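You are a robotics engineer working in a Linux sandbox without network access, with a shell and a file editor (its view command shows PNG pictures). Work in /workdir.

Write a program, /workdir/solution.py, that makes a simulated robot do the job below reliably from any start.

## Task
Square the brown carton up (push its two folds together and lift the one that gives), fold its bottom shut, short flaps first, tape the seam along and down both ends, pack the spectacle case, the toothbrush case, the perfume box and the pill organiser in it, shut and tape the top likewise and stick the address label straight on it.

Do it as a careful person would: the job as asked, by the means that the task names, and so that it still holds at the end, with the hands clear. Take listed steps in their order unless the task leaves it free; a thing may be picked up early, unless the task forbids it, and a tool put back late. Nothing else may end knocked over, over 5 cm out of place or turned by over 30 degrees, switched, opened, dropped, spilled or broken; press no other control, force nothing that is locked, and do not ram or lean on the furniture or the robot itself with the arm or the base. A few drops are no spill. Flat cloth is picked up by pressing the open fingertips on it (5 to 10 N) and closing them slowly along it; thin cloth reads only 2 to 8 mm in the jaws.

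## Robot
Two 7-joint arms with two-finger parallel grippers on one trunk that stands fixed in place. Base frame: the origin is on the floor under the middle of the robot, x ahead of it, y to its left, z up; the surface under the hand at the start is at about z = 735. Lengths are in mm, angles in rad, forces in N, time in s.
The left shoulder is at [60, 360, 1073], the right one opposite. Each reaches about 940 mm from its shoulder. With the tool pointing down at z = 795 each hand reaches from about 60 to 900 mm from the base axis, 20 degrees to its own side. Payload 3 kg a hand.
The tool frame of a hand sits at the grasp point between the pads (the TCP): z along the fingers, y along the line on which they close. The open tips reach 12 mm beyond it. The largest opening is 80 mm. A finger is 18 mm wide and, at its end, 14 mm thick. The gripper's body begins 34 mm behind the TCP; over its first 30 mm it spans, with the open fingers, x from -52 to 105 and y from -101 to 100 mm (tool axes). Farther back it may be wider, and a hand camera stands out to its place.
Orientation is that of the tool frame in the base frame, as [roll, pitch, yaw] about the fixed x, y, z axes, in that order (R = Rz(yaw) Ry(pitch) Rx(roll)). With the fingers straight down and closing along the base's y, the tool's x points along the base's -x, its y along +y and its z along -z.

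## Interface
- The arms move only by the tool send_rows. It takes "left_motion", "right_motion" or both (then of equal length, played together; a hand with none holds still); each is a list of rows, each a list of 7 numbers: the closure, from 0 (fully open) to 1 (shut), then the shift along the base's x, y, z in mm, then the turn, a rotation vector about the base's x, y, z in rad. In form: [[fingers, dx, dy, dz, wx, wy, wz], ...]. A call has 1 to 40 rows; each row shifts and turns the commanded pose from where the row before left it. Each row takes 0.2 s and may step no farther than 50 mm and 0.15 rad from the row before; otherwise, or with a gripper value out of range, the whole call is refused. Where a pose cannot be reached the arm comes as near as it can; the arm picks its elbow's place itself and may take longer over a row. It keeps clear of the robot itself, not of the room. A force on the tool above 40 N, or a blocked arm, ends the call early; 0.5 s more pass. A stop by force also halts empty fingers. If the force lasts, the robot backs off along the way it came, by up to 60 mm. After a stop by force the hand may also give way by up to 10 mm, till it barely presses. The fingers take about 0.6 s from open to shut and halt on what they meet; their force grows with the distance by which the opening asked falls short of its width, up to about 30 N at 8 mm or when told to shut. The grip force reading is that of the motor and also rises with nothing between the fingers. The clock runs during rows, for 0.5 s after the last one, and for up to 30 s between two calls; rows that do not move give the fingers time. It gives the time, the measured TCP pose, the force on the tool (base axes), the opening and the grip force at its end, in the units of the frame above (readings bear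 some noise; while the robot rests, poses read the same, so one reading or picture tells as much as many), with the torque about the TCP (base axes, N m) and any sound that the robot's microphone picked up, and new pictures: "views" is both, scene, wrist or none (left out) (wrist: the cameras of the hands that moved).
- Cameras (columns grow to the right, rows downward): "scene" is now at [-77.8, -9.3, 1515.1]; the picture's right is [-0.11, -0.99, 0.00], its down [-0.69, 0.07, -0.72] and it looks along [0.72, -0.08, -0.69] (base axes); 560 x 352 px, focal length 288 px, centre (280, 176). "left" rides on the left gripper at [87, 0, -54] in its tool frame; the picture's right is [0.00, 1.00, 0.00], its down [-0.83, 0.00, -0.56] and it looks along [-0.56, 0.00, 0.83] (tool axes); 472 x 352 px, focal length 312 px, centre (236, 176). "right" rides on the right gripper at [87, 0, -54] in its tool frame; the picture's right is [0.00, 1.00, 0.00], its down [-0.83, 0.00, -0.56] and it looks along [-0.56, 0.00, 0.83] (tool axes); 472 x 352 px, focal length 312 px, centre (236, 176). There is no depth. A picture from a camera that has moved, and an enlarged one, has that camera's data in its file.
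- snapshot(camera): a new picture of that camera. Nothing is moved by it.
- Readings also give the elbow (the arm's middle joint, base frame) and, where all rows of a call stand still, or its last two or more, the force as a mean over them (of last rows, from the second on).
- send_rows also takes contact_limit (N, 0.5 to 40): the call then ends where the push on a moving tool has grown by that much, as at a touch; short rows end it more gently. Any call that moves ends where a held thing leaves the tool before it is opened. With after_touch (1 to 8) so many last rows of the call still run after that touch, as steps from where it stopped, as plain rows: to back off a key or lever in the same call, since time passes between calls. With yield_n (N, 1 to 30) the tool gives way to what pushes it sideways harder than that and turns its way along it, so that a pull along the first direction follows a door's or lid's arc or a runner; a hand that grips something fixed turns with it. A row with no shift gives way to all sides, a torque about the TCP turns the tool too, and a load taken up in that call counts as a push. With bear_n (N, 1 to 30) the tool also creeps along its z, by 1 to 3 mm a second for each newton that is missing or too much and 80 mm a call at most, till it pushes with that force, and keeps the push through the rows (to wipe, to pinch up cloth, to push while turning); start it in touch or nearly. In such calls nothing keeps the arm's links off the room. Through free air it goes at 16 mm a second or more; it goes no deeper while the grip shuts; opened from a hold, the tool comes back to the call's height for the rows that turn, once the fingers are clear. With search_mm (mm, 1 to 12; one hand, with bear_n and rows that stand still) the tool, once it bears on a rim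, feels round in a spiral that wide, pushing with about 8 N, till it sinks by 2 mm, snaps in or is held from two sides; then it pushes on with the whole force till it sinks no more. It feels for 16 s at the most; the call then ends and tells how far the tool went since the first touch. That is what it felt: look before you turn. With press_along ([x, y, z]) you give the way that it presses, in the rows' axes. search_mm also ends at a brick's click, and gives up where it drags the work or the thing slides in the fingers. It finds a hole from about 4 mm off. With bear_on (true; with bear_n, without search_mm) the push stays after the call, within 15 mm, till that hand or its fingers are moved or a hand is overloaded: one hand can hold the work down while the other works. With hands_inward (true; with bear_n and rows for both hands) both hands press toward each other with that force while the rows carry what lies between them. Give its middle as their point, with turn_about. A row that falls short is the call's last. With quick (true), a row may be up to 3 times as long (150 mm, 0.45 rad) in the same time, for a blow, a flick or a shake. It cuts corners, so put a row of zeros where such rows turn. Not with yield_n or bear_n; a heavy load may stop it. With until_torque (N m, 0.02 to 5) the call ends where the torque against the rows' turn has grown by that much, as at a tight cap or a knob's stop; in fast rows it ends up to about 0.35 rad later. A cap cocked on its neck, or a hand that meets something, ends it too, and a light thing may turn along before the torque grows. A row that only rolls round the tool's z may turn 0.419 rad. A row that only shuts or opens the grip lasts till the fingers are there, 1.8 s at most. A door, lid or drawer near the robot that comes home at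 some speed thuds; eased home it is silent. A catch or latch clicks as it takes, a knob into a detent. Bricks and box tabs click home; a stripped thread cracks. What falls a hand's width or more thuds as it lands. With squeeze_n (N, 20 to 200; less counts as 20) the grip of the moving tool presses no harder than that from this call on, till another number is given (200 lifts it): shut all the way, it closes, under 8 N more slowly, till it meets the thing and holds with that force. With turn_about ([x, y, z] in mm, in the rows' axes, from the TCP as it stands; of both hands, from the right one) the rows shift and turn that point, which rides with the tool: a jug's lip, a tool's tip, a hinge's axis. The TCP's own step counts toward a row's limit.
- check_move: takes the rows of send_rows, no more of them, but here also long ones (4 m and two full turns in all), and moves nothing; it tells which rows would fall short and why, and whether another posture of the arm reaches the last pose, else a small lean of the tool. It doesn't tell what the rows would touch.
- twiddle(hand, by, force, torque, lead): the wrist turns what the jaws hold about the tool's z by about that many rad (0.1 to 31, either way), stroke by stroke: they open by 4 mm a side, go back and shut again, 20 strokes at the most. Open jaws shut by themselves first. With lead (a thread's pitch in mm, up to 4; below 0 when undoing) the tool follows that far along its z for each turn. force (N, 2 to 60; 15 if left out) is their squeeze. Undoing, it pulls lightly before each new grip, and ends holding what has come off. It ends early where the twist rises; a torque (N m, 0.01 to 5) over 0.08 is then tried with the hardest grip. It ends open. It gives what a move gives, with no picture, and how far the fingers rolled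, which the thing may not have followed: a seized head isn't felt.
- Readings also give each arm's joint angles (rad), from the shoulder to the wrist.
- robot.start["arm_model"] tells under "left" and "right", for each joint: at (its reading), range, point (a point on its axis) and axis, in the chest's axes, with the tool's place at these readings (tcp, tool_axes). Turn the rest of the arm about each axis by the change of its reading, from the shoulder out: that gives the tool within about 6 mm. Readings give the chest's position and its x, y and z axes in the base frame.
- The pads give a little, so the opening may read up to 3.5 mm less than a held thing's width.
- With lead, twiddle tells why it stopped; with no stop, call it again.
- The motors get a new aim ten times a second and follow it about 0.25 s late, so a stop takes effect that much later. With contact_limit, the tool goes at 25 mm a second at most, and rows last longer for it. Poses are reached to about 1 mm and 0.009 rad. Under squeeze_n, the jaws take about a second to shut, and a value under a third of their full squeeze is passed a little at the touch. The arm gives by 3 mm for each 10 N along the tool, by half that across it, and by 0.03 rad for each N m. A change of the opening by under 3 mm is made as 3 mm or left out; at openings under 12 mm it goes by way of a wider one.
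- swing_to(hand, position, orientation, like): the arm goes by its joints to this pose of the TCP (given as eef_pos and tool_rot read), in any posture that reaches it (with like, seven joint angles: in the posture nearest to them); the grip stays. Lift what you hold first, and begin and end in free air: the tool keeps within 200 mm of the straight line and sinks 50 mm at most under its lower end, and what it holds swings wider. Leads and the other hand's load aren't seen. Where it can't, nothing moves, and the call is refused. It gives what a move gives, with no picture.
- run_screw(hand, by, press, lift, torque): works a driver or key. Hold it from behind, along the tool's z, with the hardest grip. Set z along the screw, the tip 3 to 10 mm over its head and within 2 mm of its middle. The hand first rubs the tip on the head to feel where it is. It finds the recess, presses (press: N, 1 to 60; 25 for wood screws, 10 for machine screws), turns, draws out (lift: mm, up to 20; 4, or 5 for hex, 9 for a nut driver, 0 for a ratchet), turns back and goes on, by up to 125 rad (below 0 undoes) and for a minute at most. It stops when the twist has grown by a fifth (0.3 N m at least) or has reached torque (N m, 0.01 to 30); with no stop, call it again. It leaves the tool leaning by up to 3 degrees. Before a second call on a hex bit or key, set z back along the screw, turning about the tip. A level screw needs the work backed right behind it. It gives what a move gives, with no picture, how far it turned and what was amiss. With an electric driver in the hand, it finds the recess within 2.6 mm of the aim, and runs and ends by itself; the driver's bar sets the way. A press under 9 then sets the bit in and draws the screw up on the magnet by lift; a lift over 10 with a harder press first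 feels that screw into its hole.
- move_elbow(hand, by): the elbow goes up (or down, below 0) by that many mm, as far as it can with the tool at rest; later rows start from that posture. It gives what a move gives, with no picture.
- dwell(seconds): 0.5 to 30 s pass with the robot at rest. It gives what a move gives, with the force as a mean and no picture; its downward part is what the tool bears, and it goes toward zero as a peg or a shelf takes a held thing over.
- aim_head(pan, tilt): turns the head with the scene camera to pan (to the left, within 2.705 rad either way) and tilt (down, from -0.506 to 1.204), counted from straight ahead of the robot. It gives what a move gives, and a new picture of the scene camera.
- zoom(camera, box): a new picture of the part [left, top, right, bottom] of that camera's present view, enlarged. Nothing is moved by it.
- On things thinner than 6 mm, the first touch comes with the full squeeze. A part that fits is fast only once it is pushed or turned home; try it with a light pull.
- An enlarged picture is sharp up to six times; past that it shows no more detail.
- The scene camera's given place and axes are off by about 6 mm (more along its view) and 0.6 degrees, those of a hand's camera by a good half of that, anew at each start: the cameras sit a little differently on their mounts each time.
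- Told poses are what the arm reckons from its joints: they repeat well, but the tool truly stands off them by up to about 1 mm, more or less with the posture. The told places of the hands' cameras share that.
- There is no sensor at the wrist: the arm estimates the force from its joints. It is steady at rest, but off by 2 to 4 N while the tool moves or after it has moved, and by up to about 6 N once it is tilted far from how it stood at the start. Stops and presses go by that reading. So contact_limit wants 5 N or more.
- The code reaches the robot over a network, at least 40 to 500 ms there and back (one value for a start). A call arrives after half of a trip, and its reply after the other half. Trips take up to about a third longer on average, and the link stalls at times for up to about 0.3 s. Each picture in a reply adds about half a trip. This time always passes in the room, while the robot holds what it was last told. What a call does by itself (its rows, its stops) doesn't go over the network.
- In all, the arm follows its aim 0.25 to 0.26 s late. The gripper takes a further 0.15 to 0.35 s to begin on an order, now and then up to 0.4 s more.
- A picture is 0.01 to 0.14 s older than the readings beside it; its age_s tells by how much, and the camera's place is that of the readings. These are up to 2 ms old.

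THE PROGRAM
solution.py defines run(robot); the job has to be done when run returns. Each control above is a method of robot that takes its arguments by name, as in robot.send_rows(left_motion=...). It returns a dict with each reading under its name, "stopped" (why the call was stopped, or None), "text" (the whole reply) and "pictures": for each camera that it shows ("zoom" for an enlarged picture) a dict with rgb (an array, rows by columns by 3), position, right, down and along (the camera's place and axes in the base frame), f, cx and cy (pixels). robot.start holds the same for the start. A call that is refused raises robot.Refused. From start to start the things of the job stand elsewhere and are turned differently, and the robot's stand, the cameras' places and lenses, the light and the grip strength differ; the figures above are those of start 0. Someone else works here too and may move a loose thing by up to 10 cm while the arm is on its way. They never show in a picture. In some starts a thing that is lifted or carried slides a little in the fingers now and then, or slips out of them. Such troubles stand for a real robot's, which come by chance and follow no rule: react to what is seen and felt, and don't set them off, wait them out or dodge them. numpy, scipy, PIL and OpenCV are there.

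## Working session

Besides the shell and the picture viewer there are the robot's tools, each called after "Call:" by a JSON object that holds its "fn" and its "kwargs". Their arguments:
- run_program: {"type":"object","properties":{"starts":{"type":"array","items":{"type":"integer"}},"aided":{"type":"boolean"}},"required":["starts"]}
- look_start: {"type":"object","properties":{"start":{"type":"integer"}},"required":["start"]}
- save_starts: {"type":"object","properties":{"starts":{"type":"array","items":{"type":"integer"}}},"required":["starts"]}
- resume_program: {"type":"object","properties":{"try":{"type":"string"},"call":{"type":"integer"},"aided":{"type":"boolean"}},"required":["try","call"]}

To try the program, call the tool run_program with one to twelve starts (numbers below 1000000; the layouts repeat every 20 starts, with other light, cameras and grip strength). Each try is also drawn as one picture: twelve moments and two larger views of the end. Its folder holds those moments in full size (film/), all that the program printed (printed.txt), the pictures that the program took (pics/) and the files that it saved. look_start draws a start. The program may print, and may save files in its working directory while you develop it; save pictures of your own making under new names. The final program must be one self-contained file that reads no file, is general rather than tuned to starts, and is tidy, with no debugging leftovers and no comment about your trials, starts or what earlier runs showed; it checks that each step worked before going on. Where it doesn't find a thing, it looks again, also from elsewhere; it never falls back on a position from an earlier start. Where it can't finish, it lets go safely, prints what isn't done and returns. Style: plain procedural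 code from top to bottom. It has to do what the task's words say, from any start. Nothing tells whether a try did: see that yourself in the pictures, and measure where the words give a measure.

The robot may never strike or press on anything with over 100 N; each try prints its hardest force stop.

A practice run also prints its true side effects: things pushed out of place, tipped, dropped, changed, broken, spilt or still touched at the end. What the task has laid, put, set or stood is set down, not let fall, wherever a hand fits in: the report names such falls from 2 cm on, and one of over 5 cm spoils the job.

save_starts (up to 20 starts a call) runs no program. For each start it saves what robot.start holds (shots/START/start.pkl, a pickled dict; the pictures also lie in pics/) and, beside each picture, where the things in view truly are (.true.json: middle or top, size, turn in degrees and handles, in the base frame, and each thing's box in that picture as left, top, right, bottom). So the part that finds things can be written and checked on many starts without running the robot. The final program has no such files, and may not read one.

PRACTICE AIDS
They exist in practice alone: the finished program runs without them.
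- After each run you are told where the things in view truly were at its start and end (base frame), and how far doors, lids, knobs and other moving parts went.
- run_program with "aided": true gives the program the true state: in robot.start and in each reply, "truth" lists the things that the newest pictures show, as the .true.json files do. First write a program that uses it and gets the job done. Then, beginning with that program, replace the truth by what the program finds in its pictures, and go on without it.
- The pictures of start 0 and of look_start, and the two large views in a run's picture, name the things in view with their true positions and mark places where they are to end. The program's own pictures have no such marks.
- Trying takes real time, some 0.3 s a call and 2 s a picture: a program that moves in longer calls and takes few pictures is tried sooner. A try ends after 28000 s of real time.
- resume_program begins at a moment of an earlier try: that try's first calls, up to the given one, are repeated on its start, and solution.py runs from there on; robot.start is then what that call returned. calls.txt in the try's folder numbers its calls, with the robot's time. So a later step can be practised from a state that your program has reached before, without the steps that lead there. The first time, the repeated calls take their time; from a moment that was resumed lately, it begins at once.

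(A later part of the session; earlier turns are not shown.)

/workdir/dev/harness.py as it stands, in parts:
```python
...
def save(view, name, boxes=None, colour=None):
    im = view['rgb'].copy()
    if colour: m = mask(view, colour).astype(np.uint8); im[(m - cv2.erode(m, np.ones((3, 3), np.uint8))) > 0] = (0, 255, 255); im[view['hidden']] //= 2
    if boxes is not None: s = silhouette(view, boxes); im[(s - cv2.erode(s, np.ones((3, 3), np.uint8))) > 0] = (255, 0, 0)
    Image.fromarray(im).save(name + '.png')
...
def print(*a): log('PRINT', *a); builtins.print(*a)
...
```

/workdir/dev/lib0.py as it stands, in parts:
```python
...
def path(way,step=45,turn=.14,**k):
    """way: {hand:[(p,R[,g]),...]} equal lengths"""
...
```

```bash
cd /workdir && cat src/a_base.py src/c_models.py src/g_look.py; grep -n "GRASPS\|ROLLER\|GUN_HEIGHT" src/e_routes.py
```

```text
"""Make up a flat carton, pack it, tape it and label it with two arms.

Lengths are in mm, forces in N, joint angles in rad and all other angles in degrees.
A pose is (position, rotation matrix); a waypoint may add the closure of the fingers.
Things are modelled as sets of boxes, which serve both to find them in pictures and to keep clear of them.
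"""
from functools import partial
from itertools import product

import cv2
import numpy as np
from scipy.optimize import least_squares
from scipy.spatial.transform import Rotation

HANDS = ('left', 'right')
UP = np.array([0., 0., 1.])
TABLE, TABLE_LENGTH = 735., 1100.

# The latest readings, the commanded poses and what is known of the cameras and the things.
S = {}


# ---------------------------------------------------------------- geometry

def vec(*values):
    return np.array(values, float)


def unit(v):
    return v / np.linalg.norm(v)


def sin(angle):
    return np.sin(np.radians(angle))


def cos(angle):
    return np.cos(np.radians(angle))


def turn(axis, angle):
    return Rotation.from_rotvec(unit(axis) * np.radians(angle)).as_matrix()


def heading(yaw):
    """The level direction of this yaw and the one to its right."""
    return vec(cos(yaw), sin(yaw), 0), vec(sin(yaw), -cos(yaw), 0)


def wrap(angle, period=180):
    return (angle + period / 2) % period - period / 2


def tool(z, side):
    """Tool orientation with the fingers along z and the camera toward side."""
    z = unit(z)
    x = unit(side - z * (side @ z))
    return np.column_stack([x, np.cross(z, x), z])


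def other_way(route):
    """The same route with the two fingers swapped."""
    return [(w[0], w[1] * vec(-1, -1, 1), *w[2:]) for w in route]


def between(a, b, step, angle):
    """Poses from a (left out) to b in steps of at most step mm and angle rad."""
    shift, spin = b[0] - a[0], Rotation.from_matrix(b[1] @ a[1].T).as_rotvec()
    n = int(max(np.linalg.norm(shift) / step, np.linalg.norm(spin) / angle)) + 1
    return [(a[0] + shift * s, Rotation.from_rotvec(spin * s).as_matrix() @ a[1]) for s in np.arange(1, n + 1) / n]


def dense(route, step=40, angle=.15):
    return [route[0][:2]] + [p for a, b in zip(route, route[1:]) for p in between(a, b, step, angle)]


CORNERS = np.array([[i, j, k] for i in (0, 1) for j in (0, 1) for k in (0, 1)], float)


def block(low, high, axes=np.eye(3), origin=0.):
    """The eight corners of the box from low to high, in axes given as rows."""
    return origin + (np.array(low) + CORNERS * np.subtract(high, low)) @ np.array(axes)


def stand(boxes, x, y, yaw):
    """Boxes given in a thing's own frame, put on the table at this place."""
    return np.array(boxes) @ turn(UP, yaw).T + vec(x, y, TABLE)


def distance(points, boxes):
    """How far each point lies outside the nearest of the boxes (below 0 inside)."""
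    nearest = np.full(points.shape[:-1], 999.)
    for box in boxes:
        sides = box[[4, 2, 1]] - box[0]
        size = np.linalg.norm(sides, axis=1)
        out = np.abs((points - box.mean(0)) @ (sides.T / size)) - size / 2
        nearest = np.minimum(nearest, np.linalg.norm(np.maximum(out, 0), axis=-1) + np.minimum(out.max(-1), 0))
    return nearest


# ---------------------------------------------------------------- the things

# The carton: half its inside length and width, half the walls' height, the flaps' length, the card's thickness.
HALF_LONG, HALF_WIDE, HALF_HIGH, FLAP, CARD = 120., 85., 50.5, 85., 3.5
SHORT_HINGE = HALF_HIGH - CARD
# The height of the upper hinge line over the table, on the other flaps and on the closed bottom.
RIM = {False: 2 * HALF_HIGH + FLAP + .5, True: 2 * HALF_HIGH + 2}
# The upper flaps' angles inward, from the right long one round by the short one ahead.
OPEN, TUCKED, SPREAD, SHUT = (0, 0, 0, 0), (0, 60, 0, 60), (-64, 0, -64, 0), (90, 90, 90, 90)
# The things to pack, in order: their size, and how much smaller their round edges make them look.
ITEMS = {'spectacle case': ((145, 52, 34), 10), 'perfume box': ((85, 45, 36), 2),
         'toothbrush case': ((185, 32, 26), 7), 'pill organiser': ((125, 34, 22), 5)}
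# How high the label lies on its feeder, and how far to the right of the seam its middle is to go.
LABEL_HEIGHT, LABEL_LANE = 75., -43.
# The tape gun lies on its side. Its frame: from the middle of the handle, x toward the roller, z up.
GUN_HEIGHT = 29.
ROLLER = vec(236, -33, 0)
GUN = np.array([block((-57, -10, -14), (70, 10, 14)), block((0, -1, -25), (134, 1, 25), turn(UP, 59.7), vec(167.5, 64.7, 0))]
               + [block((-52, -14, -26), (52, 14, 26), turn(UP, a), vec(130.5, 26, 0)) for a in range(0, 180, 30)])
# What its side plate leaves in sight when it lies overturned.
OVERTURNED_GUN = np.array([block((-57, -10, -21), (54, 10, 7))]
                          + [[(130.5 + side * half, y, z) for half, y in edges for side in (1, -1) for z in (-27, 23)]
                             for edges in (((50, -43), (37, -65)), ((37, -65), (14, -78)))])
# When it stands on its roll and its butt: all of it, and what is in sight from the side of its plate.
STANDING_GUNS = [np.array(boxes) @ (turn(vec(0, 1, 0), -20) @ turn(vec(1, 0, 0), -90)).T + 2 * UP for boxes in (
    GUN, [GUN[0], block((96, 52, -26), (165, 74, -10)), block((96, -22, -12), (165, 0, 26)), block((224, -45, -12), (248, -21, 25))])]


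def panels(corners, hinge, lower, upper):
    """The walls round these four corners and their flaps, folded inward by the given angles (None for no flap)."""
    boxes = []
    for i in range(4):
        start, along = corners[i], corners[(i + 1) % 4] - corners[i]
        length = np.linalg.norm(along)
        along = along / length
        out = np.cross(along, hinge)
        boxes.append(block((0, 0, -HALF_HIGH), (length, CARD, HALF_HIGH), (along, out, hinge), start))
        for way, angle in ((-hinge, lower[i]), (hinge, upper[i])):
            if angle is not None:
                axes = along, out * cos(angle) + way * sin(angle), way * cos(angle) - out * sin(angle)
                boxes.append(block((2.5, 0, 0), (length - 2.5, CARD, FLAP), axes, start + way * (SHORT_HINGE if i % 2 else HALF_HIGH)))
    return np.array(boxes)


def flat_carton(x, y, yaw):
    """The carton lying flat about the middle between its folds; its own y runs to the fold that lies on the table."""
    low, lifted = CARD, CARD + 2 * HALF_WIDE * sin(2)
    corners = [vec(0, 205, low), vec(0, -35, low), vec(0, -205, lifted), vec(0, 35, lifted)]
    return stand(panels(corners, vec(-1, 0, 0), [0] * 4, [0] * 4), x, y, yaw)


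def carton(x, y, yaw, right=0., ahead=0., left=0., behind=0., shear=0., upright=False):
    """The standing carton, its seam along yaw, with the angles of its upper flaps."""
    z, lean = RIM[upright] - HALF_HIGH, HALF_WIDE * sin(shear)
    corners = [vec(a * HALF_LONG + b * lean, b * HALF_WIDE * cos(shear), z) for a, b in ((-1, -1), (1, -1), (1, 1), (-1, 1))]
    return stand(panels(corners, UP, [90 if upright else 0] * 4, [right, ahead, left, behind]), x, y, yaw)


def carried_carton(x, y, tilt, z, bank=0., yaw=0.):
    """The open carton in the air, its folds to the left and the right, tipped forward from standing."""
    facing = Rotation.from_euler('yxz', (tilt, bank, yaw), degrees=True).as_matrix()
    return (carton(0, 0, 53) - (TABLE + HALF_HIGH + FLAP) * UP) @ facing.T + vec(x, y, z)


def brick(x, y, yaw, size):
    return stand([block((-size[0] / 2, -size[1] / 2, 0), (size[0] / 2, size[1] / 2, size[2]))], x, y, yaw)


def gun(x, y, yaw, lift=0., pitch=0., roll=0., boxes=GUN):
    """The tape gun, which may be lifted and tilted by something under it."""
    return stand(boxes @ (turn(vec(0, 1, 0), pitch) @ turn(vec(1, 0, 0), roll)).T + UP * (GUN_HEIGHT + lift), x, y, yaw)


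def label(x, y, yaw, height=LABEL_HEIGHT):
    """The label, its long side along yaw."""
    return stand([block((-57, -38, height - .3), (57, 38, height))], x, y, yaw)


def feeder(x, y, yaw):
    """The feeder under the label at this place, with the label's free end."""
    return stand([block((-33, -60, 0), (85, 60, LABEL_HEIGHT)), block((-57, -38, LABEL_HEIGHT - 3), (0, 38, LABEL_HEIGHT))], x, y, yaw)


# ---------------------------------------------------------------- finding things

def head_view():
    S['head'] = make_view('scene', call('snapshot', camera='scene')['pictures']['scene'])
    return S['head']


def zoom_view(place, z, half):
    """An enlarged picture of the head camera that spans half mm to either side of a place."""
    pixel, depth = project(S['head'], vec(place[0], place[1], z))
    whole = vec(*S['head']['rgb'].shape[1::-1]) / 2
    size = whole * min(half * S['head']['f'] / depth / whole[0], 1)
    middle = np.clip(pixel, size, 2 * whole - size)
    box = np.r_[middle - size, middle + size].astype(int).tolist()
    return make_view('scene', call('zoom', camera='scene', box=box)['pictures']['zoom'])


def hand_view(hand):
    return make_view(hand, call('snapshot', camera=hand)['pictures'][hand])


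def views_round(hand, place, stations):
    """A hand's pictures of a place, taken from above at these (bearing toward its own side, height)."""
    def station(bearing, z):
        out = heading(bearing if hand == 'left' else -bearing)[0]
        return within_reach(hand, (vec(place[0], place[1], z) + 200 * out, tool(-UP, out), 0.))

    route = [station(*x) for x in stations]
    views = []
    for waypoint in enter(hand, [route]):
        go(hand, waypoint)
        views.append(hand_view(hand))
    rest(hand)
    if hand not in S['white']:
        set_white(views)
    return views


def table_edges(view):
    """The table's near, right and left edge, where its top stands out most from the floor."""
    def rise(profile):
        return np.nan_to_num(profile[6:] - profile[:-6])

    x, y = np.arange(440., 1040, 4), np.arange(-980., 720, 4)
    points = np.stack([*np.meshgrid(x, y, indexing='ij'), np.full((len(x), len(y)), TABLE)], -1)
    grey = sample(view['rgb'].min(2), project(view, points)[0])
    near = x[3 + rise(np.percentile(grey[:72, 95:295], 70, axis=1)).argmax()]
    steps, y = rise(np.percentile(grey[(x > near + 10) & (x < near + 300)], 70, axis=0)), y[3:-3]
    fitting = np.abs(y - y[:, None] - TABLE_LENGTH) < 50
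    right, left = np.unravel_index(((steps[:, None] - steps) * fitting).argmax(), fitting.shape)
    return near, y[right], y[left]


def looks(name):
    """A thing's ways to lie with their models, its colours, the yaws to try, and the colour, height and area of its middle patch."""
    if name in ITEMS:
        (length, width, height), rounding = ITEMS[name]
        models = [(size, partial(brick, size=size - vec(rounding, rounding, 0))) for size in ((length, width, height), (length, height, width))]
        return models, [name], (0, 60, 120), (name, TABLE + height / 2, .7 * length * (width + height))
    if name == 'tape gun':
        lies = zip(('flat', 'overturned', 'standing', 'standing'), (GUN, OVERTURNED_GUN, *STANDING_GUNS))
        models = [(lie, partial(gun, boxes=boxes)) for lie, boxes in lies]
        return models, ['gun', 'shaded gun'], range(-90, 270, 45), ('red', TABLE + GUN_HEIGHT, 4000)
    if name == 'label':
        return [('flat', label)], ['label', 'paper'], (0,), ('label', TABLE + LABEL_HEIGHT, 4500)
    return [('flat', flat_carton)], ['carton'], (0,), ('carton', TABLE + 8, 72000)


def past_carton(*views):
    """These views without what the standing carton covers."""
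    if 'carton' not in S['boxes']:
        return views
    return [dict(view, hidden=view['hidden'] | (silhouette(view, S['boxes']['carton']) > 0)) for view in views]


def sightings(name, hands):
    """Ever wider looks for a thing, as (views, places where it may be)."""
    colour, z, area = looks(name)[-1]
    half = {'tape gun': 270, 'flat carton': 330}.get(name, 200)
    if name in S['place']:
        yield past_carton(zoom_view(S['place'][name], z, half), *map(hand_view, hands)), [S['place'][name]]
    hands = hands or (['right'] if name == 'tape gun' else HANDS)
    rest(*hands)
    for spot in patches(*past_carton(head_view()), colour, z, area):
        yield past_carton(zoom_view(spot, z, half)), []
    for y, hand in product((330, 450, 0), hands):
        yield past_carton(*views_round(hand, (760, y if hand == 'left' else -y), [(180, 1100)])), []


def note(name, place):
    S['place'][name] = place
    if name in ITEMS:
        S['boxes'][name] = brick(*place, S['size'][name])
    else:
        S['boxes'][name] = {'flat carton': flat_carton, 'tape gun': gun, 'label': feeder}[name](*place)
    return place


def recognise(name, views, starts):
    """Whether a thing is seen in these views; if so, note where and how it lies."""
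    models, colours, yaws, patch = looks(name)
    starts += [(*spot[:2], yaw) for spot in patches(views[0], *patch) for yaw in yaws]
    tilt = (15, 6, 10) if name == 'tape gun' and len(views) > 1 else ()
    fits = []
    for lie, model in models:
        guesses = [guess for guess in search(model, starts, colours[0], views) if guess[0] < 1050 and (name != 'tape gun' or guess[1] < 100)]
        fits += [(*fit(model, np.r_[guess, np.zeros(len(tilt))], (50, 50, 30, *tilt), colour, views), lie)
                 for guess in guesses[:2] for colour in colours]
    values, match, lie = max(fits, key=lambda result: result[1] + .15 * (result[2] == S['size'].get(name)), default=(None, 0, None))
    if match > .5:
        if name in ITEMS:
            S['size'][name] = lie
        elif name == 'tape gun':
            S['lift'], pitch = values[3:5] if tilt else (0, 0)
            S['upset'] = lie if lie != 'flat' or S['lift'] > 8 or abs(pitch) > 4 else None
        note(name, values[:3])
    return match > .5


def locate(name, *hands):
    """Find a thing on the table with the head camera and those of these hands."""
    if not any(recognise(name, *sighting) for sighting in sightings(name, hands)):
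        raise RuntimeError('the %s is not to be seen' % name)
    return S['place'][name]


def glance():
    """Look whether the loose things that are in sight have been moved."""
    for name in S['boxes']:
        if name != 'carton':
            recognise(name, *next(sightings(name, ())))


def measure_carton(flaps, *hands):
    """Measure the standing carton, whose upper flaps should stand at these angles. Gives its place and their angles."""
    def model(*values):
        return carton(*values, upright=S['upright'])

    guess, z = S['place']['carton'], TABLE + RIM[S['upright']] - 40
    for wide in (False, True):
        views = [zoom_view(guess, z, 450 if wide else 300)] + [hand_view(hand) for hand in hands]
        starts = [(*spot[:2], yaw) for spot in patches(views[0], 'carton', z, 60000) for yaw in range(0, 180, 45)] if wide else [guess]
        shears = (0, 25, 50) if wide and flaps == OPEN else (0,)
        start = search(model, [(*place, *flaps, shear) for place in starts + [guess] * wide for shear in shears], 'carton', views)[0]
        values, match = fit(model, start, (30, 30, 15, 12, 12, 12, 12, 8), 'carton', views, (14, 8, 4, 4))
        if match > .55:
            if not 0 <= values[2] < 180:
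                values = np.r_[values[:2], values[2] % 180, np.roll(values[3:7], 2), values[7]]
            S['place']['carton'], S['boxes']['carton'], S['shear'] = values[:3], model(*values), values[7]
            return values[:3], values[3:7]
    raise RuntimeError('the carton does not stand as it should')


def measure_tilt(expected):
    """How far the carton between the hands is tipped forward from standing."""
    x, y, z = (pose('left')[0] + pose('right')[0]) / 2 - 15 * UP
    views, fits = [zoom_view((x, y), z, 380)], [(.45, expected)]
    for tilt in (expected, expected + 40, expected + 80):
        guess, = search(carried_carton, [(x, y, tilt, z, 0, 0)], 'carton', views)
        values, match = fit(carried_carton, guess, (40, 20, 30, 40, 10, 10), 'carton', views, (20, 14, 8))
        fits.append((match, values[2]))
    return max(fits)[1]


def things(*but):
    """The boxes of all known things but these."""
    return [box for name, boxes in S['boxes'].items() if name not in but for box in boxes]


def roomiest(wish, xs, ys, gap):
    """The place, shifted from wish by one of the xs and ys, that best keeps gap(shift) at 15 mm or more."""
    shifts = [vec(x, y, 0) for x in xs for y in ys]
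    return wish + max(shifts, key=lambda by: min(gap(by), 15) - .06 * np.linalg.norm(by))


159:GRASPS = {name: (vec(*seat), tool(vec(sin(pitch), 0, -cos(pitch)), vec(camera, 0, 0))) for name, seat, pitch, camera in (
172:        return at(a, 0, h) + frame @ (seat - ROLLER), frame @ facing, 1.
174:    seat, facing = GRASPS['taping']
192:        route.append((vec(place[0], place[1], TABLE + GUN_HEIGHT) + frame @ vec(245 - 271 * cos(swung), 0, 271 * sin(swung) + above),
200:    down = stand([(113, 75, 0)], *goal)[0] + frame @ vec(-14, 28, 88), frame @ GRASPS['roll'][1], 1.
```

```bash
cd /workdir && wc -l runs/158_start152/calls.txt; grep -n -i "stop\|left the" runs/158_start152/calls.txt | cut -c1-260 | tail -30; tail -5 runs/158_start152/calls.txt | cut -c1-300; echo; grep -n -i "left the\|blocked" runs/158_start151/calls.txt | cut -c1-260; cat dev/build.py; cat dev/pc.py; ls dev
```

```text
661 runs/158_start152/calls.txt
657 1277.0 s send_rows
658 1277.8 s send_rows
659 1279.5 s send_rows
660 1280.9 s send_rows
661 1284.0 s swing_to

"""build.py [final] | [run folder prefix or -] [state tag] [first] [last] [extra files]"""
import sys,glob,base64,pickle
src=''.join(open(f).read() for f in sorted(glob.glob('/workdir/src/?_*.py'))); a=sys.argv[1:]
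if a[0]!='final':
    res=None
    if a[0]!='-':
        d=sorted(glob.glob('/workdir/runs/%s*'%a[0]))[0]; b=open('%s/state_%s.pkl'%(d,a[1]),'rb').read(); res=base64.b64encode(b).decode(); print('resume',d.split('/')[-1],'call',pickle.loads(b)[1])
    src+='\nRESUME=%r\nFIRST,LAST=%s,%s\n'%(res,a[2],a[3])+open('/workdir/dev/harness.py').read()+''.join(open(f).read() for f in a[4:])
compile(src,'solution.py','exec'); open('/workdir/solution.py','w').write(src)
"""pc.py RUN call... -> picture files of these calls"""
import sys,glob,os
d='/workdir/runs/'+sys.argv[1]
calls=[int(l.split()[0]) for l in open(d+'/calls.txt') if l.split() and l.split()[-1] in('snapshot','zoom','aim_head')]
pics=sorted([p for p in glob.glob(d+'/pics/*.png') if not os.path.basename(p).startswith('000')],key=lambda p:int(os.path.basename(p).split('_')[0]))
m=dict(zip(calls,pics))
print(*[m[min(m,key=lambda c:abs(c-int(a)))] for a in sys.argv[2:]])
L.py
L2.py
P.py
build.py
c1.py
e1.py
e10.py
e11.py
e12.py
e13.py
e14.py
e15.py
e16.py
e17.py
e18.py
e19.py
e2.py
e20.py
e21.py
e22.py
e23.py
e24.py
e25.py
e26.py
e27.py
e28.py
e29.py
e3.py
e30.py
e31.py
e32.py
e33.py
e34.py
e35.py
e36.py
e37.py
e38.py
e39.py
e4.py
e40.py
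e41.py
e42.py
e43.py
e44.py
e5.py
e6.py
e7.py
e8.py
e9.py
ed.py
ends.py
ev.py
f.sh
fake.py
foreign.py
g1.py
g10.py
g11.py
g2.py
g3.py
g4.py
g5.py
g6.py
g7.py
g8.py
g9.py
harness.py
inside.py
kin.py
last.sh
lay.py
lg.sh
lib0.py
lib1.py
lib2.py
lib3.py
lib4.py
lib5.py
lib6.py
mk.sh
mont.py
off.sh
pc.py
pr.py
r1.py
sim.py
vt.py
```

```bash
cd /workdir && sed -n 150,205p src/e_routes.py; sed -n 60,119p src/b_kin.py; cat dev/harness.py; python3 - <<'E'
import glob,os
for r in ('158_start152','158_start151'):
    d='/workdir/runs/'+r
    L=[l.split() for l in open(d+'/calls.txt')]
    print(r,len(L), [ (l[0],l[1]) for l in L[::40]])
E
```

```text
def hold(place, upright, beside, height):
    """The left hand's waypoint over the shut flaps: across the seam, or beside the way of the tape gun."""
    u, w, at = carton_axes(place, upright)
    a, b, bearing, lean, closure = (60, 60, 18, 45, .4) if beside else (58, -2, 42, 24, 0.)
    out = w * cos(bearing) + u * sin(bearing)
    return tip_at(at(a, b, height + 2 + 9 * sin(lean)), -out * sin(lean) - UP * cos(lean), out, closure)


# The right hand's grasps in the tape gun's frame, and the arm's posture at the beginning of a strip.
GRASPS = {name: (vec(*seat), tool(vec(sin(pitch), 0, -cos(pitch)), vec(camera, 0, 0))) for name, seat, pitch, camera in (
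    ('taping', (56, 0, 2.5), 28, 1), ('pulling', (42, 0, 2), -9, 1), ('far', (52, 0, 12), -30, -1),
    ('butt', (-26, 0, 0), 0, 1), ('roll', (118, -1, 58), 4, -1))}
TAPING_POSTURE = vec(.65, 1.1, -1.05, 1.4, 2.2, 1.3, -1.35)


def taping_routes(place, upright):
    """The parts of the tape gun's way up one end, along the seam and down the other end, its roller just off the card."""
    u, w, at = carton_axes(place, upright)

    def roller(a, h, tilt):
        nose = -u * sin(tilt) - UP * cos(tilt)
        frame = np.column_stack([nose, np.cross(-w, nose), -w])
        return at(a, 0, h) + frame @ (seat - ROLLER), frame @ facing, 1.

    seat, facing = GRASPS['taping']
    low = (-200, 80 - RIM[upright], -25)
    parts = {'come': [low, (-152, -65, -25)],
             'first end': [(-142, -65, -25), (-139, -65, -25), (-137.5, -35, -25), (-137, -3, -25)],
             'first edge': [(-128, 16, -25), (-121, 20, -25)],
             'seam': np.linspace((-112, 18, -25), (-60, 18, 0), 6),
             'rest of seam': [*np.linspace((-30, 18, 4), (60, 18, 15), 4), *np.linspace((70, 18, 20), (112, 18, 38), 5)],
             'second edge': [(122, 15, 50), (133, 13, 58), (140, 3, 64)],
             'second end': [(139, -9, 65), (137, -30, 63), (133, -63, 58)],
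             'leave': [(170, -50, 50), (170, 60, 45), (60, 80, 15), (-170, 55, -15), low]}
    return {name: [roller(*x) for x in ways] for name, ways in parts.items()}


def hanging_route(place, side):
    """The way from the lying tape gun's butt up to where it hangs along the fingers, with the camera toward its nose (1) or butt."""
    route = []
    for swung, above in [(angle, 0) for angle in range(0, 61, 10)] + [(60, 75)]:
        frame = turn(UP, place[2]) @ turn(vec(1, 0, 0), -22 * sin(swung) * sin(place[2]))
        route.append((vec(place[0], place[1], TABLE + GUN_HEIGHT) + frame @ vec(245 - 271 * cos(swung), 0, 271 * sin(swung) + above),
                      frame @ tool(vec(sin(swung / 2.2), 0, -cos(swung / 2.2)), vec(side, 0, 0)), 1.))
    return [within_reach('right', way) for way in route]


def tipping_route(goal):
    """The way down of the tape gun that is held across its roll, tilted so far that it will come to lie flat at goal."""
    frame = turn(UP, goal[2] + 20) @ turn(vec(1, 0, 0), 48)
    down = stand([(113, 75, 0)], *goal)[0] + frame @ vec(-14, 28, 88), frame @ GRASPS['roll'][1], 1.
    return [raised(down, 70 * UP), down]


def turning_route(hand, place, goal):
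    """One hand's part in turning the carton over about a diagonal, with a corner between its fingers."""
    return np.vstack([np.c_[box[0] + shares @ (box[[4, 2, 1]] - box[0]), 0 * shares[:, 0]] for box in boxes])


def room(balls, boxes, by=0.):
    """The least gap between the boxes and the balls, shifted by so much; it is exact up to 30 mm."""
    low = balls[balls[:, 2] - balls[:, 3] < np.max(boxes, axis=(0, 1))[2] + 30]
    return (distance(low[:, :3] + by, boxes) - low[:, 3]).min(initial=30)


def postures(hand, p, R, n=120):
    """All postures that reach a pose, for n angles of the last joint."""
    q7 = np.tile(np.linspace(-np.pi, np.pi, n, endpoint=False), 4)
    wrist_over, shoulder = np.repeat([0, 0, 1, 1], n), np.repeat([1, -1, 1, -1], n)
    R6 = R @ about(2, -q7)
    wrist = p - 207 * R[:, 2] + 88 * R6[..., 0] - SHOULDER[hand]
    a, b = 316 * 384 - 82.5 ** 2, 82.5 * 700
    with np.errstate(invalid='ignore', divide='ignore'):
        q4 = np.arctan2(b, a) + np.arccos(((wrist ** 2).sum(1) - 2 * 82.5 ** 2 - 316 ** 2 - 384 ** 2) / 2 / np.hypot(a, b))
        u = about(1, -q4) @ vec(82.5, 0, 316) + LINKS[4]
        w = np.einsum('nji,nj->ni', R6, wrist)
        q5 = np.arcsin(-w[:, 1] / u[:, 0])
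    q5 = np.where(wrist_over, np.pi - q5, q5)
    q6 = np.arctan2(u[:, 0] * np.cos(q5), u[:, 2]) - np.arctan2(w[:, 0], w[:, 2])
    z = R6 @ about(1, -q6) @ about(2, -q5) @ about(1, -q4)
    q1 = np.arctan2(shoulder * z[:, 1, 2], shoulder * z[:, 0, 2])
    q2 = shoulder * np.arccos(np.clip(z[:, 2, 2], -1, 1))
    q3 = np.arctan2(shoulder * z[:, 2, 1], -shoulder * z[:, 2, 0])
    q = np.stack([q1, q2, q3, q4, q5, q6, q7], 1) * SENSE[hand]
    q = wrap(q[np.isfinite(q).all(1)] - LIMITS.mean(1), 2 * np.pi) + LIMITS.mean(1)
    return q[((q > LIMITS[:, 0]) & (q < LIMITS[:, 1])).all(1)]


def in_reach(hand, waypoint):
    """Whether the arm gets there without stretching out straight."""
    return (postures(hand, *waypoint[:2])[:, 3] > .75).any()


def within_reach(hand, waypoint, spare=20):
    """The waypoint, drawn toward the shoulder till the arm reaches it with so much to spare."""
    inward = unit((SHOULDER[hand] - waypoint[0]) * vec(1, 1, 0))
    return raised(waypoint, inward * next((by for by in range(0, 300, 8) if in_reach(hand, raised(waypoint, inward * (by - spare)))), 300))


def track(hand, q, poses):
    """The joint paths (pose, posture, joint) that the arm takes along the poses from the postures q."""
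    q, path = np.atleast_2d(q), []
    for p, R in poses:
        for _ in range(3):
            frames = chain(hand, q)
            tip, facing = frames[-1]
            axes = np.stack([frames[i][1][..., 1 if i % 2 else 2] * SENSE[hand][i] for i in range(7)], 1)
            arms = tip[:, None] - np.stack([frames[i][0] for i in range(7)], 1)
            J = np.concatenate([np.cross(axes, arms) / 1000, axes], 2)
            error = np.concatenate([(p - tip) / 1000, Rotation.from_matrix(R @ facing.transpose(0, 2, 1)).as_rotvec()], 1)
            change = J @ np.linalg.solve(J.transpose(0, 2, 1) @ J + 1e-4 * np.eye(6), error[..., None])
            q = q + np.clip(change[..., 0], -.3, .3)
        path.append(q)



# ---- dev harness
import pickle, base64, builtins, traceback, time
from PIL import Image
np.set_printoptions(precision=1, suppress=True, linewidth=200)
TR = {}; N = [0]
def log(*a):
    with open('log.txt', 'a') as f: builtins.print('[%d]' % N[0], *a, file=f)
_call = call
def extra():
    return ' | '.join(l for l in S['text'].split('\n') if not any(l.startswith(k) for k in('time_s','left_','right_','chest','head pan','pictures','stops so')) and 'joints allow' not in l).replace('the force on the tool changed by as much as was asked','touch').replace("; the commanded pose now lies on the row's line, as far along as the tool got",'')[:170]
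def call(name, **k):
    N[0] += 1
    r = _call(name, **k); t = r.get('truth')
    if t:
        t = t['things'] if isinstance(t, dict) else t
        TR.update({x['name']: x for x in t}); S['seen'] = [x['name'] for x in t]
    if name in ('send_rows', 'swing_to') and (r.get('stopped') or 'reach' in r['text'] or 'thud' in r['text'] or 'crack' in r['text']): log('  ', name, extra())
    return r
def show(tag=''):
    log(tag, *['%s p%s F%s w%s g%s' % (h[0], np.array(S[h+'_eef_pos']), np.array(S[h+'_contact_force']), S[h+'_width'], S[h+'_grasp_force']) for h in HANDS], extra())
def true_place(name):
    try:
        if name in ITEMS: t = TR[name]; return vec(*t['centre'][:2], t['yaw'])
        if name == 'tape gun': t = TR['red tape gun']; return vec(*t['handles'][0][:2], t['yaw'])
        if name == 'label': t = TR['address label']; return vec(*t['centre'][:2], t['yaw'] + 90)
        c = TR['brown carton']
        if name == 'flat carton': return vec(*(vec(*c['centre'][:2]) + 85 * heading(c['yaw'])[0][:2]), c['yaw'] + 90)
        return vec(*(vec(*c['centre']) - (1 if c['centre'][2] < 830 else -1) * 86.75 * np.cross(UP, heading(c['yaw'])[0]))[:2], c['yaw'])
    except KeyError: return None
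def err(name, p):
    t = true_place(name)
    return '' if t is None else 'err %s' % vec(*(p - t)[:2], wrap(p[2] - t[2]))
def true_flaps():
    k = 't' if S['upright'] else 'b'
    return ' '.join(n.split()[2][:2] + '=%g' % t['now'] for n, t in sorted(TR.items()) if 'now' in t and n in S.get('seen', ()) and n.split()[3][0] == k)
def save(view, name, boxes=None, colour=None):
    im = view['rgb'].copy()
    if colour: m = mask(view, colour).astype(np.uint8); im[(m - cv2.erode(m, np.ones((3, 3), np.uint8))) > 0] = (0, 255, 255); im[view['hidden']] //= 2
    if boxes is not None: s = silhouette(view, boxes); im[(s - cv2.erode(s, np.ones((3, 3), np.uint8))) > 0] = (255, 0, 0)
    Image.fromarray(im).save(name + '.png')
_fit = fit
def fit(model, guess, spread, colour, views, *a):
    v, m = _fit(model, guess, spread, colour, views, *a); S['fit'] = (v, m)
    S.setdefault('fits', []).append(round(float(m), 2)); S['vals'] = S.get('vals', [])[-9:] + [v]
    for i, view in enumerate(views[:3]): save(view, 'f%03d_%d' % (N[0], i), model(*v), colour)
    if len(a) > 1 or len(guess) > 3 or len(views) > 1: pickle.dump(dict(views=[{k: x for k, x in w.items() if k not in COLOURS} for w in views], S=state(), TR=dict(TR), guess=guess), open('f%03d.pkl' % N[0], 'wb'))
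    return v, m
_locate = locate
def locate(name, *hands):
    S['fits'] = []; p = _locate(name, *hands); log(name, hands or '', p, err(name, p), sorted(set(S['fits']))[:-4:-1], *([S['upset'], S['fit'][0][3:], '%.1f' % S['lift'], TR.get('red tape gun', {}).get('tilt')] if name == 'tape gun' else ['ON SIDE'] if name in ITEMS and S['size'][name] != ITEMS[name][0] else [])); return p
_slide = slide
def slide(name, goal, r):
    log('SLIDE', name, S['place'][name], '->', goal); _slide(name, goal, r)
_glance = glance
def glance():
    b = dict(S['place']); _glance()
    for n in S['boxes']:
        if np.abs(b[n] - S['place'][n])[:2].max() > 7: log('GLANCE', n, b[n], '->', S['place'][n], err(n, S['place'][n]))
_measure = measure_carton
def measure_carton(flaps, *hands):
    S['fits'] = []
    try: return _measure(flaps, *hands)
    finally: v = S['fit'][0]; log('carton', v, err('carton', v[:3]), S['fits'], true_flaps())
_mt = measure_tilt
def measure_tilt(e):
    S['fits'] = []; S['vals'] = []; t = _mt(e); log('TILT %.0f' % t, 'true', TR.get('brown carton', {}).get('tilt'), [(int(v[2]), m) for v, m in zip(S['vals'], S['fits'])]); return t
_hub = hub
def hub():
    h = _hub(); t = TR.get('red tape gun'); o = ''
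    if t and 'red tape gun' in S['seen']:
        p, R = pose('right'); G = GRASPS['taping'][1] @ R.T; H = G @ (vec(*t['handles'][0]) - p); D = G @ (vec(*t['centre']) - t['handles'][0]); o = 'true tcp %s dir %s' % (-H, D)
    b = S.get('hub', h); log('hub', h.sum(), '%.3f' % ((h ^ b).sum() / max((h | b).sum(), 1)), o, 'grip', S['right_grasp_force'], 'F', S['right_contact_force']); return h
_ml = measure_label
def measure_label():
    S['fits'] = []
    try: return _ml()
    finally: t = TR.get('address label', {}); log('label on', S['fit'][0], err('label', S['fit'][0]), S['fits'], t.get('tilt'), t.get('foot_top_z'))
_plan = plan
def plan(hand, routes, *a, **k):
    r = _plan(hand, routes, *a, **k)
    if r[0] > 25 and S.get('verbose'): log('   plan', hand, '%.1f' % r[0], r[1])
    return r
def print(*a): log('PRINT', *a); builtins.print(*a)
_contrast = contrast
def contrast(*a):
    r = _contrast(*a); S.setdefault('contrasts', []).extend(r); return r
_taped = taped
def taped():
    r = _taped(); c = np.array(S.pop('contrasts')); log('taped', r, '%.2f' % c.min() if r and c.min() > .2 else (100 * c).astype(int).tolist()); return r
_inside = lies_inside
def lies_inside(name, place):
    r = _inside(name, place); log('inside', name, r); return r
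_press = press_roller
def press_roller(*a):
    n = N[0]; w = S['right_width']; r = _press(*a); log('press %.1f in %d' % (r @ a[1], N[0] - n), 'width', w, S['right_width'], 'F', S['right_contact_force']); return r
_move = move
def move(routes, *a, **k):
    r = _move(routes, *a, **k)
    for h in routes:
        miss = S[h + '_eef_pos'] - S['aim'][h][0]
        if np.linalg.norm(miss) > 9: log('   MISS', h, miss, 'F', S[h + '_contact_force'], S[h + '_joint angles'])
    if S.get('verbose'): show(' '.join('%s=%g' % (n.split()[2][:2], t['now']) for n, t in TR.items() if 'wall' in n and n in S['seen']))
    return r
_mw = mind_wall
def mind_wall(hand, path):
    g = (distance(arm_balls(hand, path), room_boxes()) - ARM_RADII).min()
    if g < 8: log('   WALL', hand, '%.0f' % g)
    _mw(hand, path)
def state():
    return {k: ({a: b for a, b in v.items() if a in ('position', 'axes', 'f', 'cx', 'cy', 'camera')} | {'rgb': v['rgb'].shape} if k == 'head' else v) for k, v in S.items() if k not in ('upset', 'robot', 'pictures', 'truth', 'text', 'fit', 'fits')}
def mark(tag):
    pickle.dump((state(), N[0]), open('state_%s.pkl' % tag, 'wb')); log('== mark', tag, 't=%d' % S['time_s'])
def restore(robot):
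    begin(robot)
    if RESUME:
        s, N[0] = pickle.loads(base64.b64decode(RESUME)); S.update(s); S['head']['rgb'] = np.zeros(S['head']['rgb'], np.uint8); S['text'] = ''
def run(robot):
    restore(robot)
    try:
        for i, step in list(enumerate(STEPS))[FIRST:LAST]:
            log('##', step[0]); attempt(*step[2:], tries=step[1]); mark(i + 1)
        if 'extra_step' in globals(): extra_step()
    except Exception as e: log('FAILED',repr(e),[(f.name,f.lineno) for f in traceback.extract_tb(e.__traceback__)][1:]); show()
158_start152 661 [('1', '1.9'), ('41', '47.0'), ('81', '121.3'), ('121', '206.0'), ('161', '287.8'), ('201', '382.9'), ('241', '453.0'), ('281', '535.7'), ('321', '618.6'), ('361', '696.8'), ('401', '776.8'), ('441', '865.2'), ('481', '948.4'), ('521', '1025.7'), ('561', '1106.4'), ('601', '1181.5'), ('641', '1247.8')]
158_start151 586 [('1', '2.0'), ('41', '43.0'), ('81', '104.5'), ('121', '189.6'), ('161', '281.7'), ('201', '345.7'), ('241', '426.6'), ('281', '490.7'), ('321', '576.3'), ('361', '652.4'), ('401', '724.5'), ('441', '820.5'), ('481', '905.5'), ('521', '979.3'), ('561', '1047.6')]
```

```bash
cd /workdir && python3 - <<'E'
import glob,os
from PIL import Image, ImageDraw
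d='/workdir/runs/158_start152'
calls=[(int(l.split()[0]),l.split()[1]) for l in open(d+'/calls.txt') if l.split() and l.split()[-1] in('snapshot','zoom','aim_head')]
pics=sorted([p for p in glob.glob(d+'/pics/*.png') if not os.path.basename(p).startswith('000')],key=lambda p:int(os.path.basename(p).split('_')[0]))
sel=[(c,p) for c,p in zip(calls,pics) if c[0]>470]
print(len(sel))
sel=sel[:48]
M=Image.new('RGB',(8*190,6*130))
for k,(c,p) in enumerate(sel):
    im=Image.open(p).convert('RGB').resize((190,130)); ImageDraw.Draw(im).text((2,2),'%d %s'%c,fill=(255,255,0)); M.paste(im,(k%8*190,k//8*130))
M.save('m.png')
E
```

```text
39
```

View /workdir/m.png

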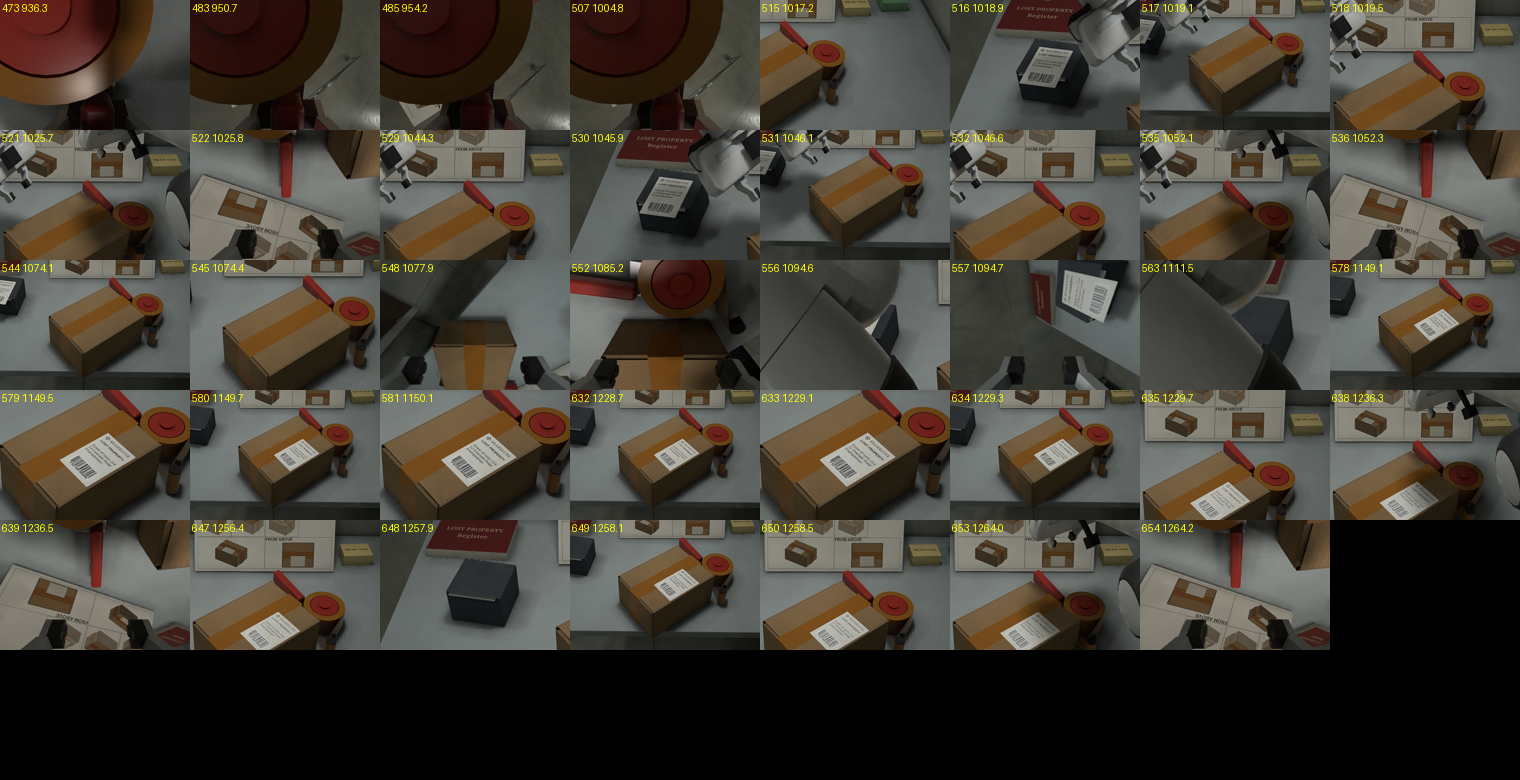

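```bash
cd /workdir && cat > dev/seq.py <<'E'
"""seq.py RUN first last -> m.png with the pictures between these calls"""
import glob,os,sys
from PIL import Image, ImageDraw
d='/workdir/runs/'+sys.argv[1]
calls=[(int(l.split()[0]),l.split()[1]) for l in open(d+'/calls.txt') if l.split() and l.split()[-1] in('snapshot','zoom','aim_head')]
pics=sorted([p for p in glob.glob(d+'/pics/*.png') if not os.path.basename(p).startswith('000')],key=lambda p:int(os.path.basename(p).split('_')[0]))
sel=[(c,p) for c,p in zip(calls,pics) if int(sys.argv[2])<=c[0]<=int(sys.argv[3])]
print(len(sel)); sel=sel[:64]
M=Image.new('RGB',(8*190,(len(sel)+7)//8*130))
for k,(c,p) in enumerate(sel):
    im=Image.open(p).convert('RGB').resize((190,130)); ImageDraw.Draw(im).text((2,2),'%d %s'%c,fill=(255,255,0)); M.paste(im,(k%8*190,k//8*130))
M.save('/workdir/m.png')
E
python3 dev/seq.py 158_start151 170 440
```

```text
69
```

View /workdir/m.png

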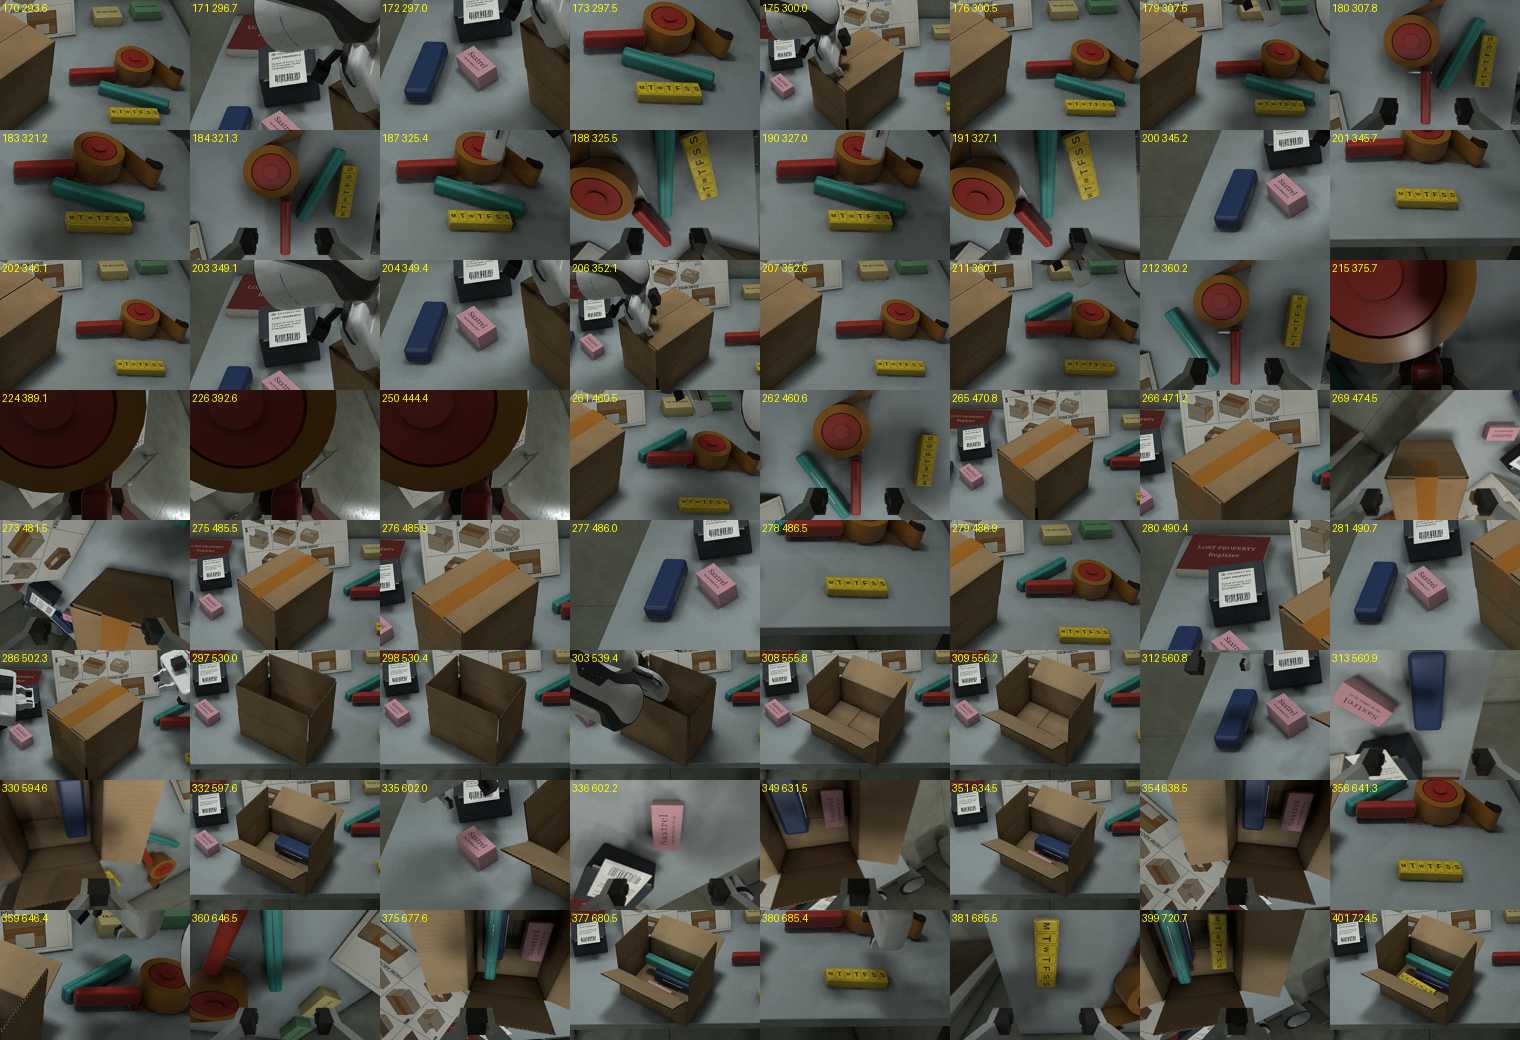

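```bash
cd /workdir && cat dev/ed.py; sed -n 1,59p src/b_kin.py; grep -n "def tip_at" -A6 src/e_routes.py; cat dev/lg.sh; cat dev/sim.py | head -60
```

```text
def sub(path, old, new):
    s=open(path).read(); assert s.count(old)==1,(path,old,s.count(old)); open(path,'w').write(s.replace(old,new))
def span(path, a, b, new):
    s=open(path).read(); i=s.index(a); j=s.index(b,i) if b else len(s); open(path,'w').write(s[:i]+new+s[j:])
A,B,C,D,E,F,G,H,I,Z=['/workdir/src/'+n+'.py' for n in 'a_base b_kin c_models d_see e_routes f_move g_look h_steps i_label z_run'.split()]
HA='/workdir/dev/harness.py'
# ---------------------------------------------------------------- the arms' kinematics

LIMITS = np.array([[-2.862, 2.862], [-1.727, 1.727], [-2.862, 2.862], [.105, 3.036],
                   [-2.862, 2.862], [-.575, 3.124], [-3.647, 2.076]])
SHOULDER = {'left': vec(60, 360, 1073), 'right': vec(60, -360, 1073)}
SENSE = {'left': vec(-1, 1, -1, 1, -1, 1, -1), 'right': np.ones(7)}
LINKS = np.array([[0, 0, 0], [0, 0, 0], [0, 0, 316], [82.5, 0, 0], [-82.5, 0, 384], [0, 0, 0], [-88, 0, 0]])
REST = vec(0, -.5, 0, 1.9, 0, 1.74, 0)
# Balls that fill an arm, as (link, centre, radius), and a hand without its fingers, as (centre, radius).
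ARM_BALLS = [(2, (0, 0, 0), 58), (2, (0, 0, -100), 62), (3, (0, 68, 0), 50), (3, (0, -68, 0), 50),
             (3, (-82.5, 0, 80), 60), (4, (0, 0, -200), 62), (4, (0, 0, 0), 58), (4, (0, 85, 0), 48),
             (4, (0, -85, 0), 48), (6, (0, 0, -35), 50), (6, (0, 0, 60), 50)]
ARM_RADII = np.array([ball[2] for ball in ARM_BALLS])
HAND_BALLS = np.array([(0, y, z, r) for y in (-80, -54, -27, 0, 27, 54, 80) for z, r in ((-56, 23), (-80, 27))]
                      + [(-37, 0, -60, 15), (-37, 0, -80, 15), (55, 0, -68, 16), (86, 0, -62, 19)])


def about(axis, angles):
    matrix = np.zeros(np.shape(angles) + (3, 3))
    j, k = (axis + 1) % 3, (axis + 2) % 3
    matrix[..., axis, axis] = 1
    matrix[..., j, j] = matrix[..., k, k] = np.cos(angles)
    matrix[..., k, j] = np.sin(angles)
    matrix[..., j, k] = -np.sin(angles)
    return matrix


def chain(hand, q):
    """The frames of the seven joints and of the tool, for any array of postures."""
    q = q * SENSE[hand]
    p, R, frames = SHOULDER[hand], np.eye(3), []
    for i in range(7):
        p = p + R @ LINKS[i]
        R = R @ about(1 if i % 2 else 2, q[..., i])
        frames.append((p + 0 * R[..., 0], R))
    return frames + [(p + 207 * R[..., 2], R)]


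def arm_balls(hand, q):
    frames = chain(hand, q)
    return np.stack([frames[i][0] + frames[i][1] @ vec(*centre) for i, centre, _ in ARM_BALLS], -2)


def hand_balls(p, R, closure=0.):
    """Rows of centre and radius that fill a hand with its fingers."""
    half = 40 * (1 - closure)
    fingers = [(0, side * (half + r - 1), z, r) for side in (1, -1) for z, r in ((5, 8), (-9, 10), (-24, 13))]
    balls = np.vstack([fingers, HAND_BALLS])
    return np.c_[p + balls[:, :3] @ R.T, balls[:, 3]]


def swept(route):
    """The balls of a hand all along a route."""
    return np.vstack([hand_balls(*route[0])] + [hand_balls(p, R, *b[2:]) for a, b in zip(route, route[1:]) for p, R in between(a, b, 12, .12)])


def specks(boxes):
    """Balls of no size all over the boxes."""
    shares = np.mgrid[0:1:9j, 0:1:3j, 0:1:3j].reshape(3, -1).T
3:def tip_at(point, z, side, closure):
4-    """The waypoint that puts the middle between the fingertips on a point."""
5-    R = tool(z, side)
6-    return point - 12 * R[:, 2], R, closure
7-
8-
9-def raised(waypoint, shift):
#!/bin/bash
for d in $(ls -d /workdir/runs/$(basename $(ls -d /workdir/runs/[0-9]* | tail -1) | cut -c1-3)*); do echo "=== $(basename $d)"; cut -c1-260 $d/log.txt | sed 's/ w0.0 g[12].\..//g; s/  */ /g; s/\[ /[/g' | grep -E "${1:-.}"; grep -A12 Traceback $d/printed.txt | tail -6; done
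"""offline kinematic stand-in for the present sources: M=load(); setup(M,...)"""
import glob,json,numpy as np
from PIL import Image
from scipy.spatial.transform import Rotation as Rot
np.set_printoptions(precision=2,suppress=True,linewidth=200)
def load():
    M={}; exec(''.join(open(f).read() for f in sorted(glob.glob('/workdir/src/?_*.py'))),M); return M
class Fake:
    class Refused(Exception): pass
    def __init__(s,M):
        s.M=M; s.q={h:M['REST'].copy() for h in('left','right')}; s.cmd={h:M['chain'](h,s.q[h])[-1] for h in s.q}; s.g={h:0. for h in s.q}; s.start=s.state(); s.log=[]
    def state(s):
        r={'time_s':0,'stopped':None,'text':''}
        for h in s.q:
            p,R=s.M['chain'](h,s.q[h])[-1]
            r.update({h+'_eef_pos':p,h+'_tool_rot':Rot.from_matrix(R).as_euler('xyz'),h+'_contact_force':[0,0,0],h+'_width':max(30,80*(1-s.g[h])),h+'_joint angles':list(s.q[h])})
        return r
    def send_rows(s,left_motion=None,right_motion=None,**k):
        for h,rows in(('left',left_motion),('right',right_motion)):
            if not rows: continue
            P=[]
            for r in rows:
                p,R=s.cmd[h]; s.cmd[h]=(p+r[1:4],Rot.from_rotvec(r[4:]).as_matrix()@R); P.append(s.cmd[h]); s.g[h]=r[0]
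            s.q[h]=s.M['track'](h,s.q[h],P)[-1,0]
        return s.state()
    def swing_to(s,hand,position,orientation,like):
        s.log.append(np.array(like)); s.q[hand]=np.array(like); s.cmd[hand]=s.M['chain'](hand,s.q[hand])[-1]; return s.state()
def picture(f):
    j=json.load(open(f[:-4]+'.json')); return j,np.array(Image.open(f).convert('RGB'))
```

```bash
cd /workdir && sed -n 186,212p runs/158_start151/calls.txt | tr '\n' ';'; python3 dev/build.py - - 0 1
```

```text
186 325.3 s send_rows;187 325.4 s zoom;188 325.5 s snapshot;189 326.9 s send_rows;190 327.0 s zoom;191 327.1 s snapshot;192 333.0 s send_rows;193 335.2 s send_rows;194 336.7 s send_rows;195 338.5 s send_rows;196 340.2 s send_rows;197 341.9 s send_rows;198 343.6 s send_rows;199 345.0 s send_rows;200 345.2 s zoom;201 345.7 s zoom;202 346.1 s zoom;203 349.1 s zoom;204 349.4 s zoom;205 352.0 s send_rows;206 352.1 s zoom;207 352.6 s zoom;208 357.5 s swing_to;209 358.7 s swing_to;210 360.0 s send_rows;211 360.1 s zoom;212 360.2 s snapshot;
```

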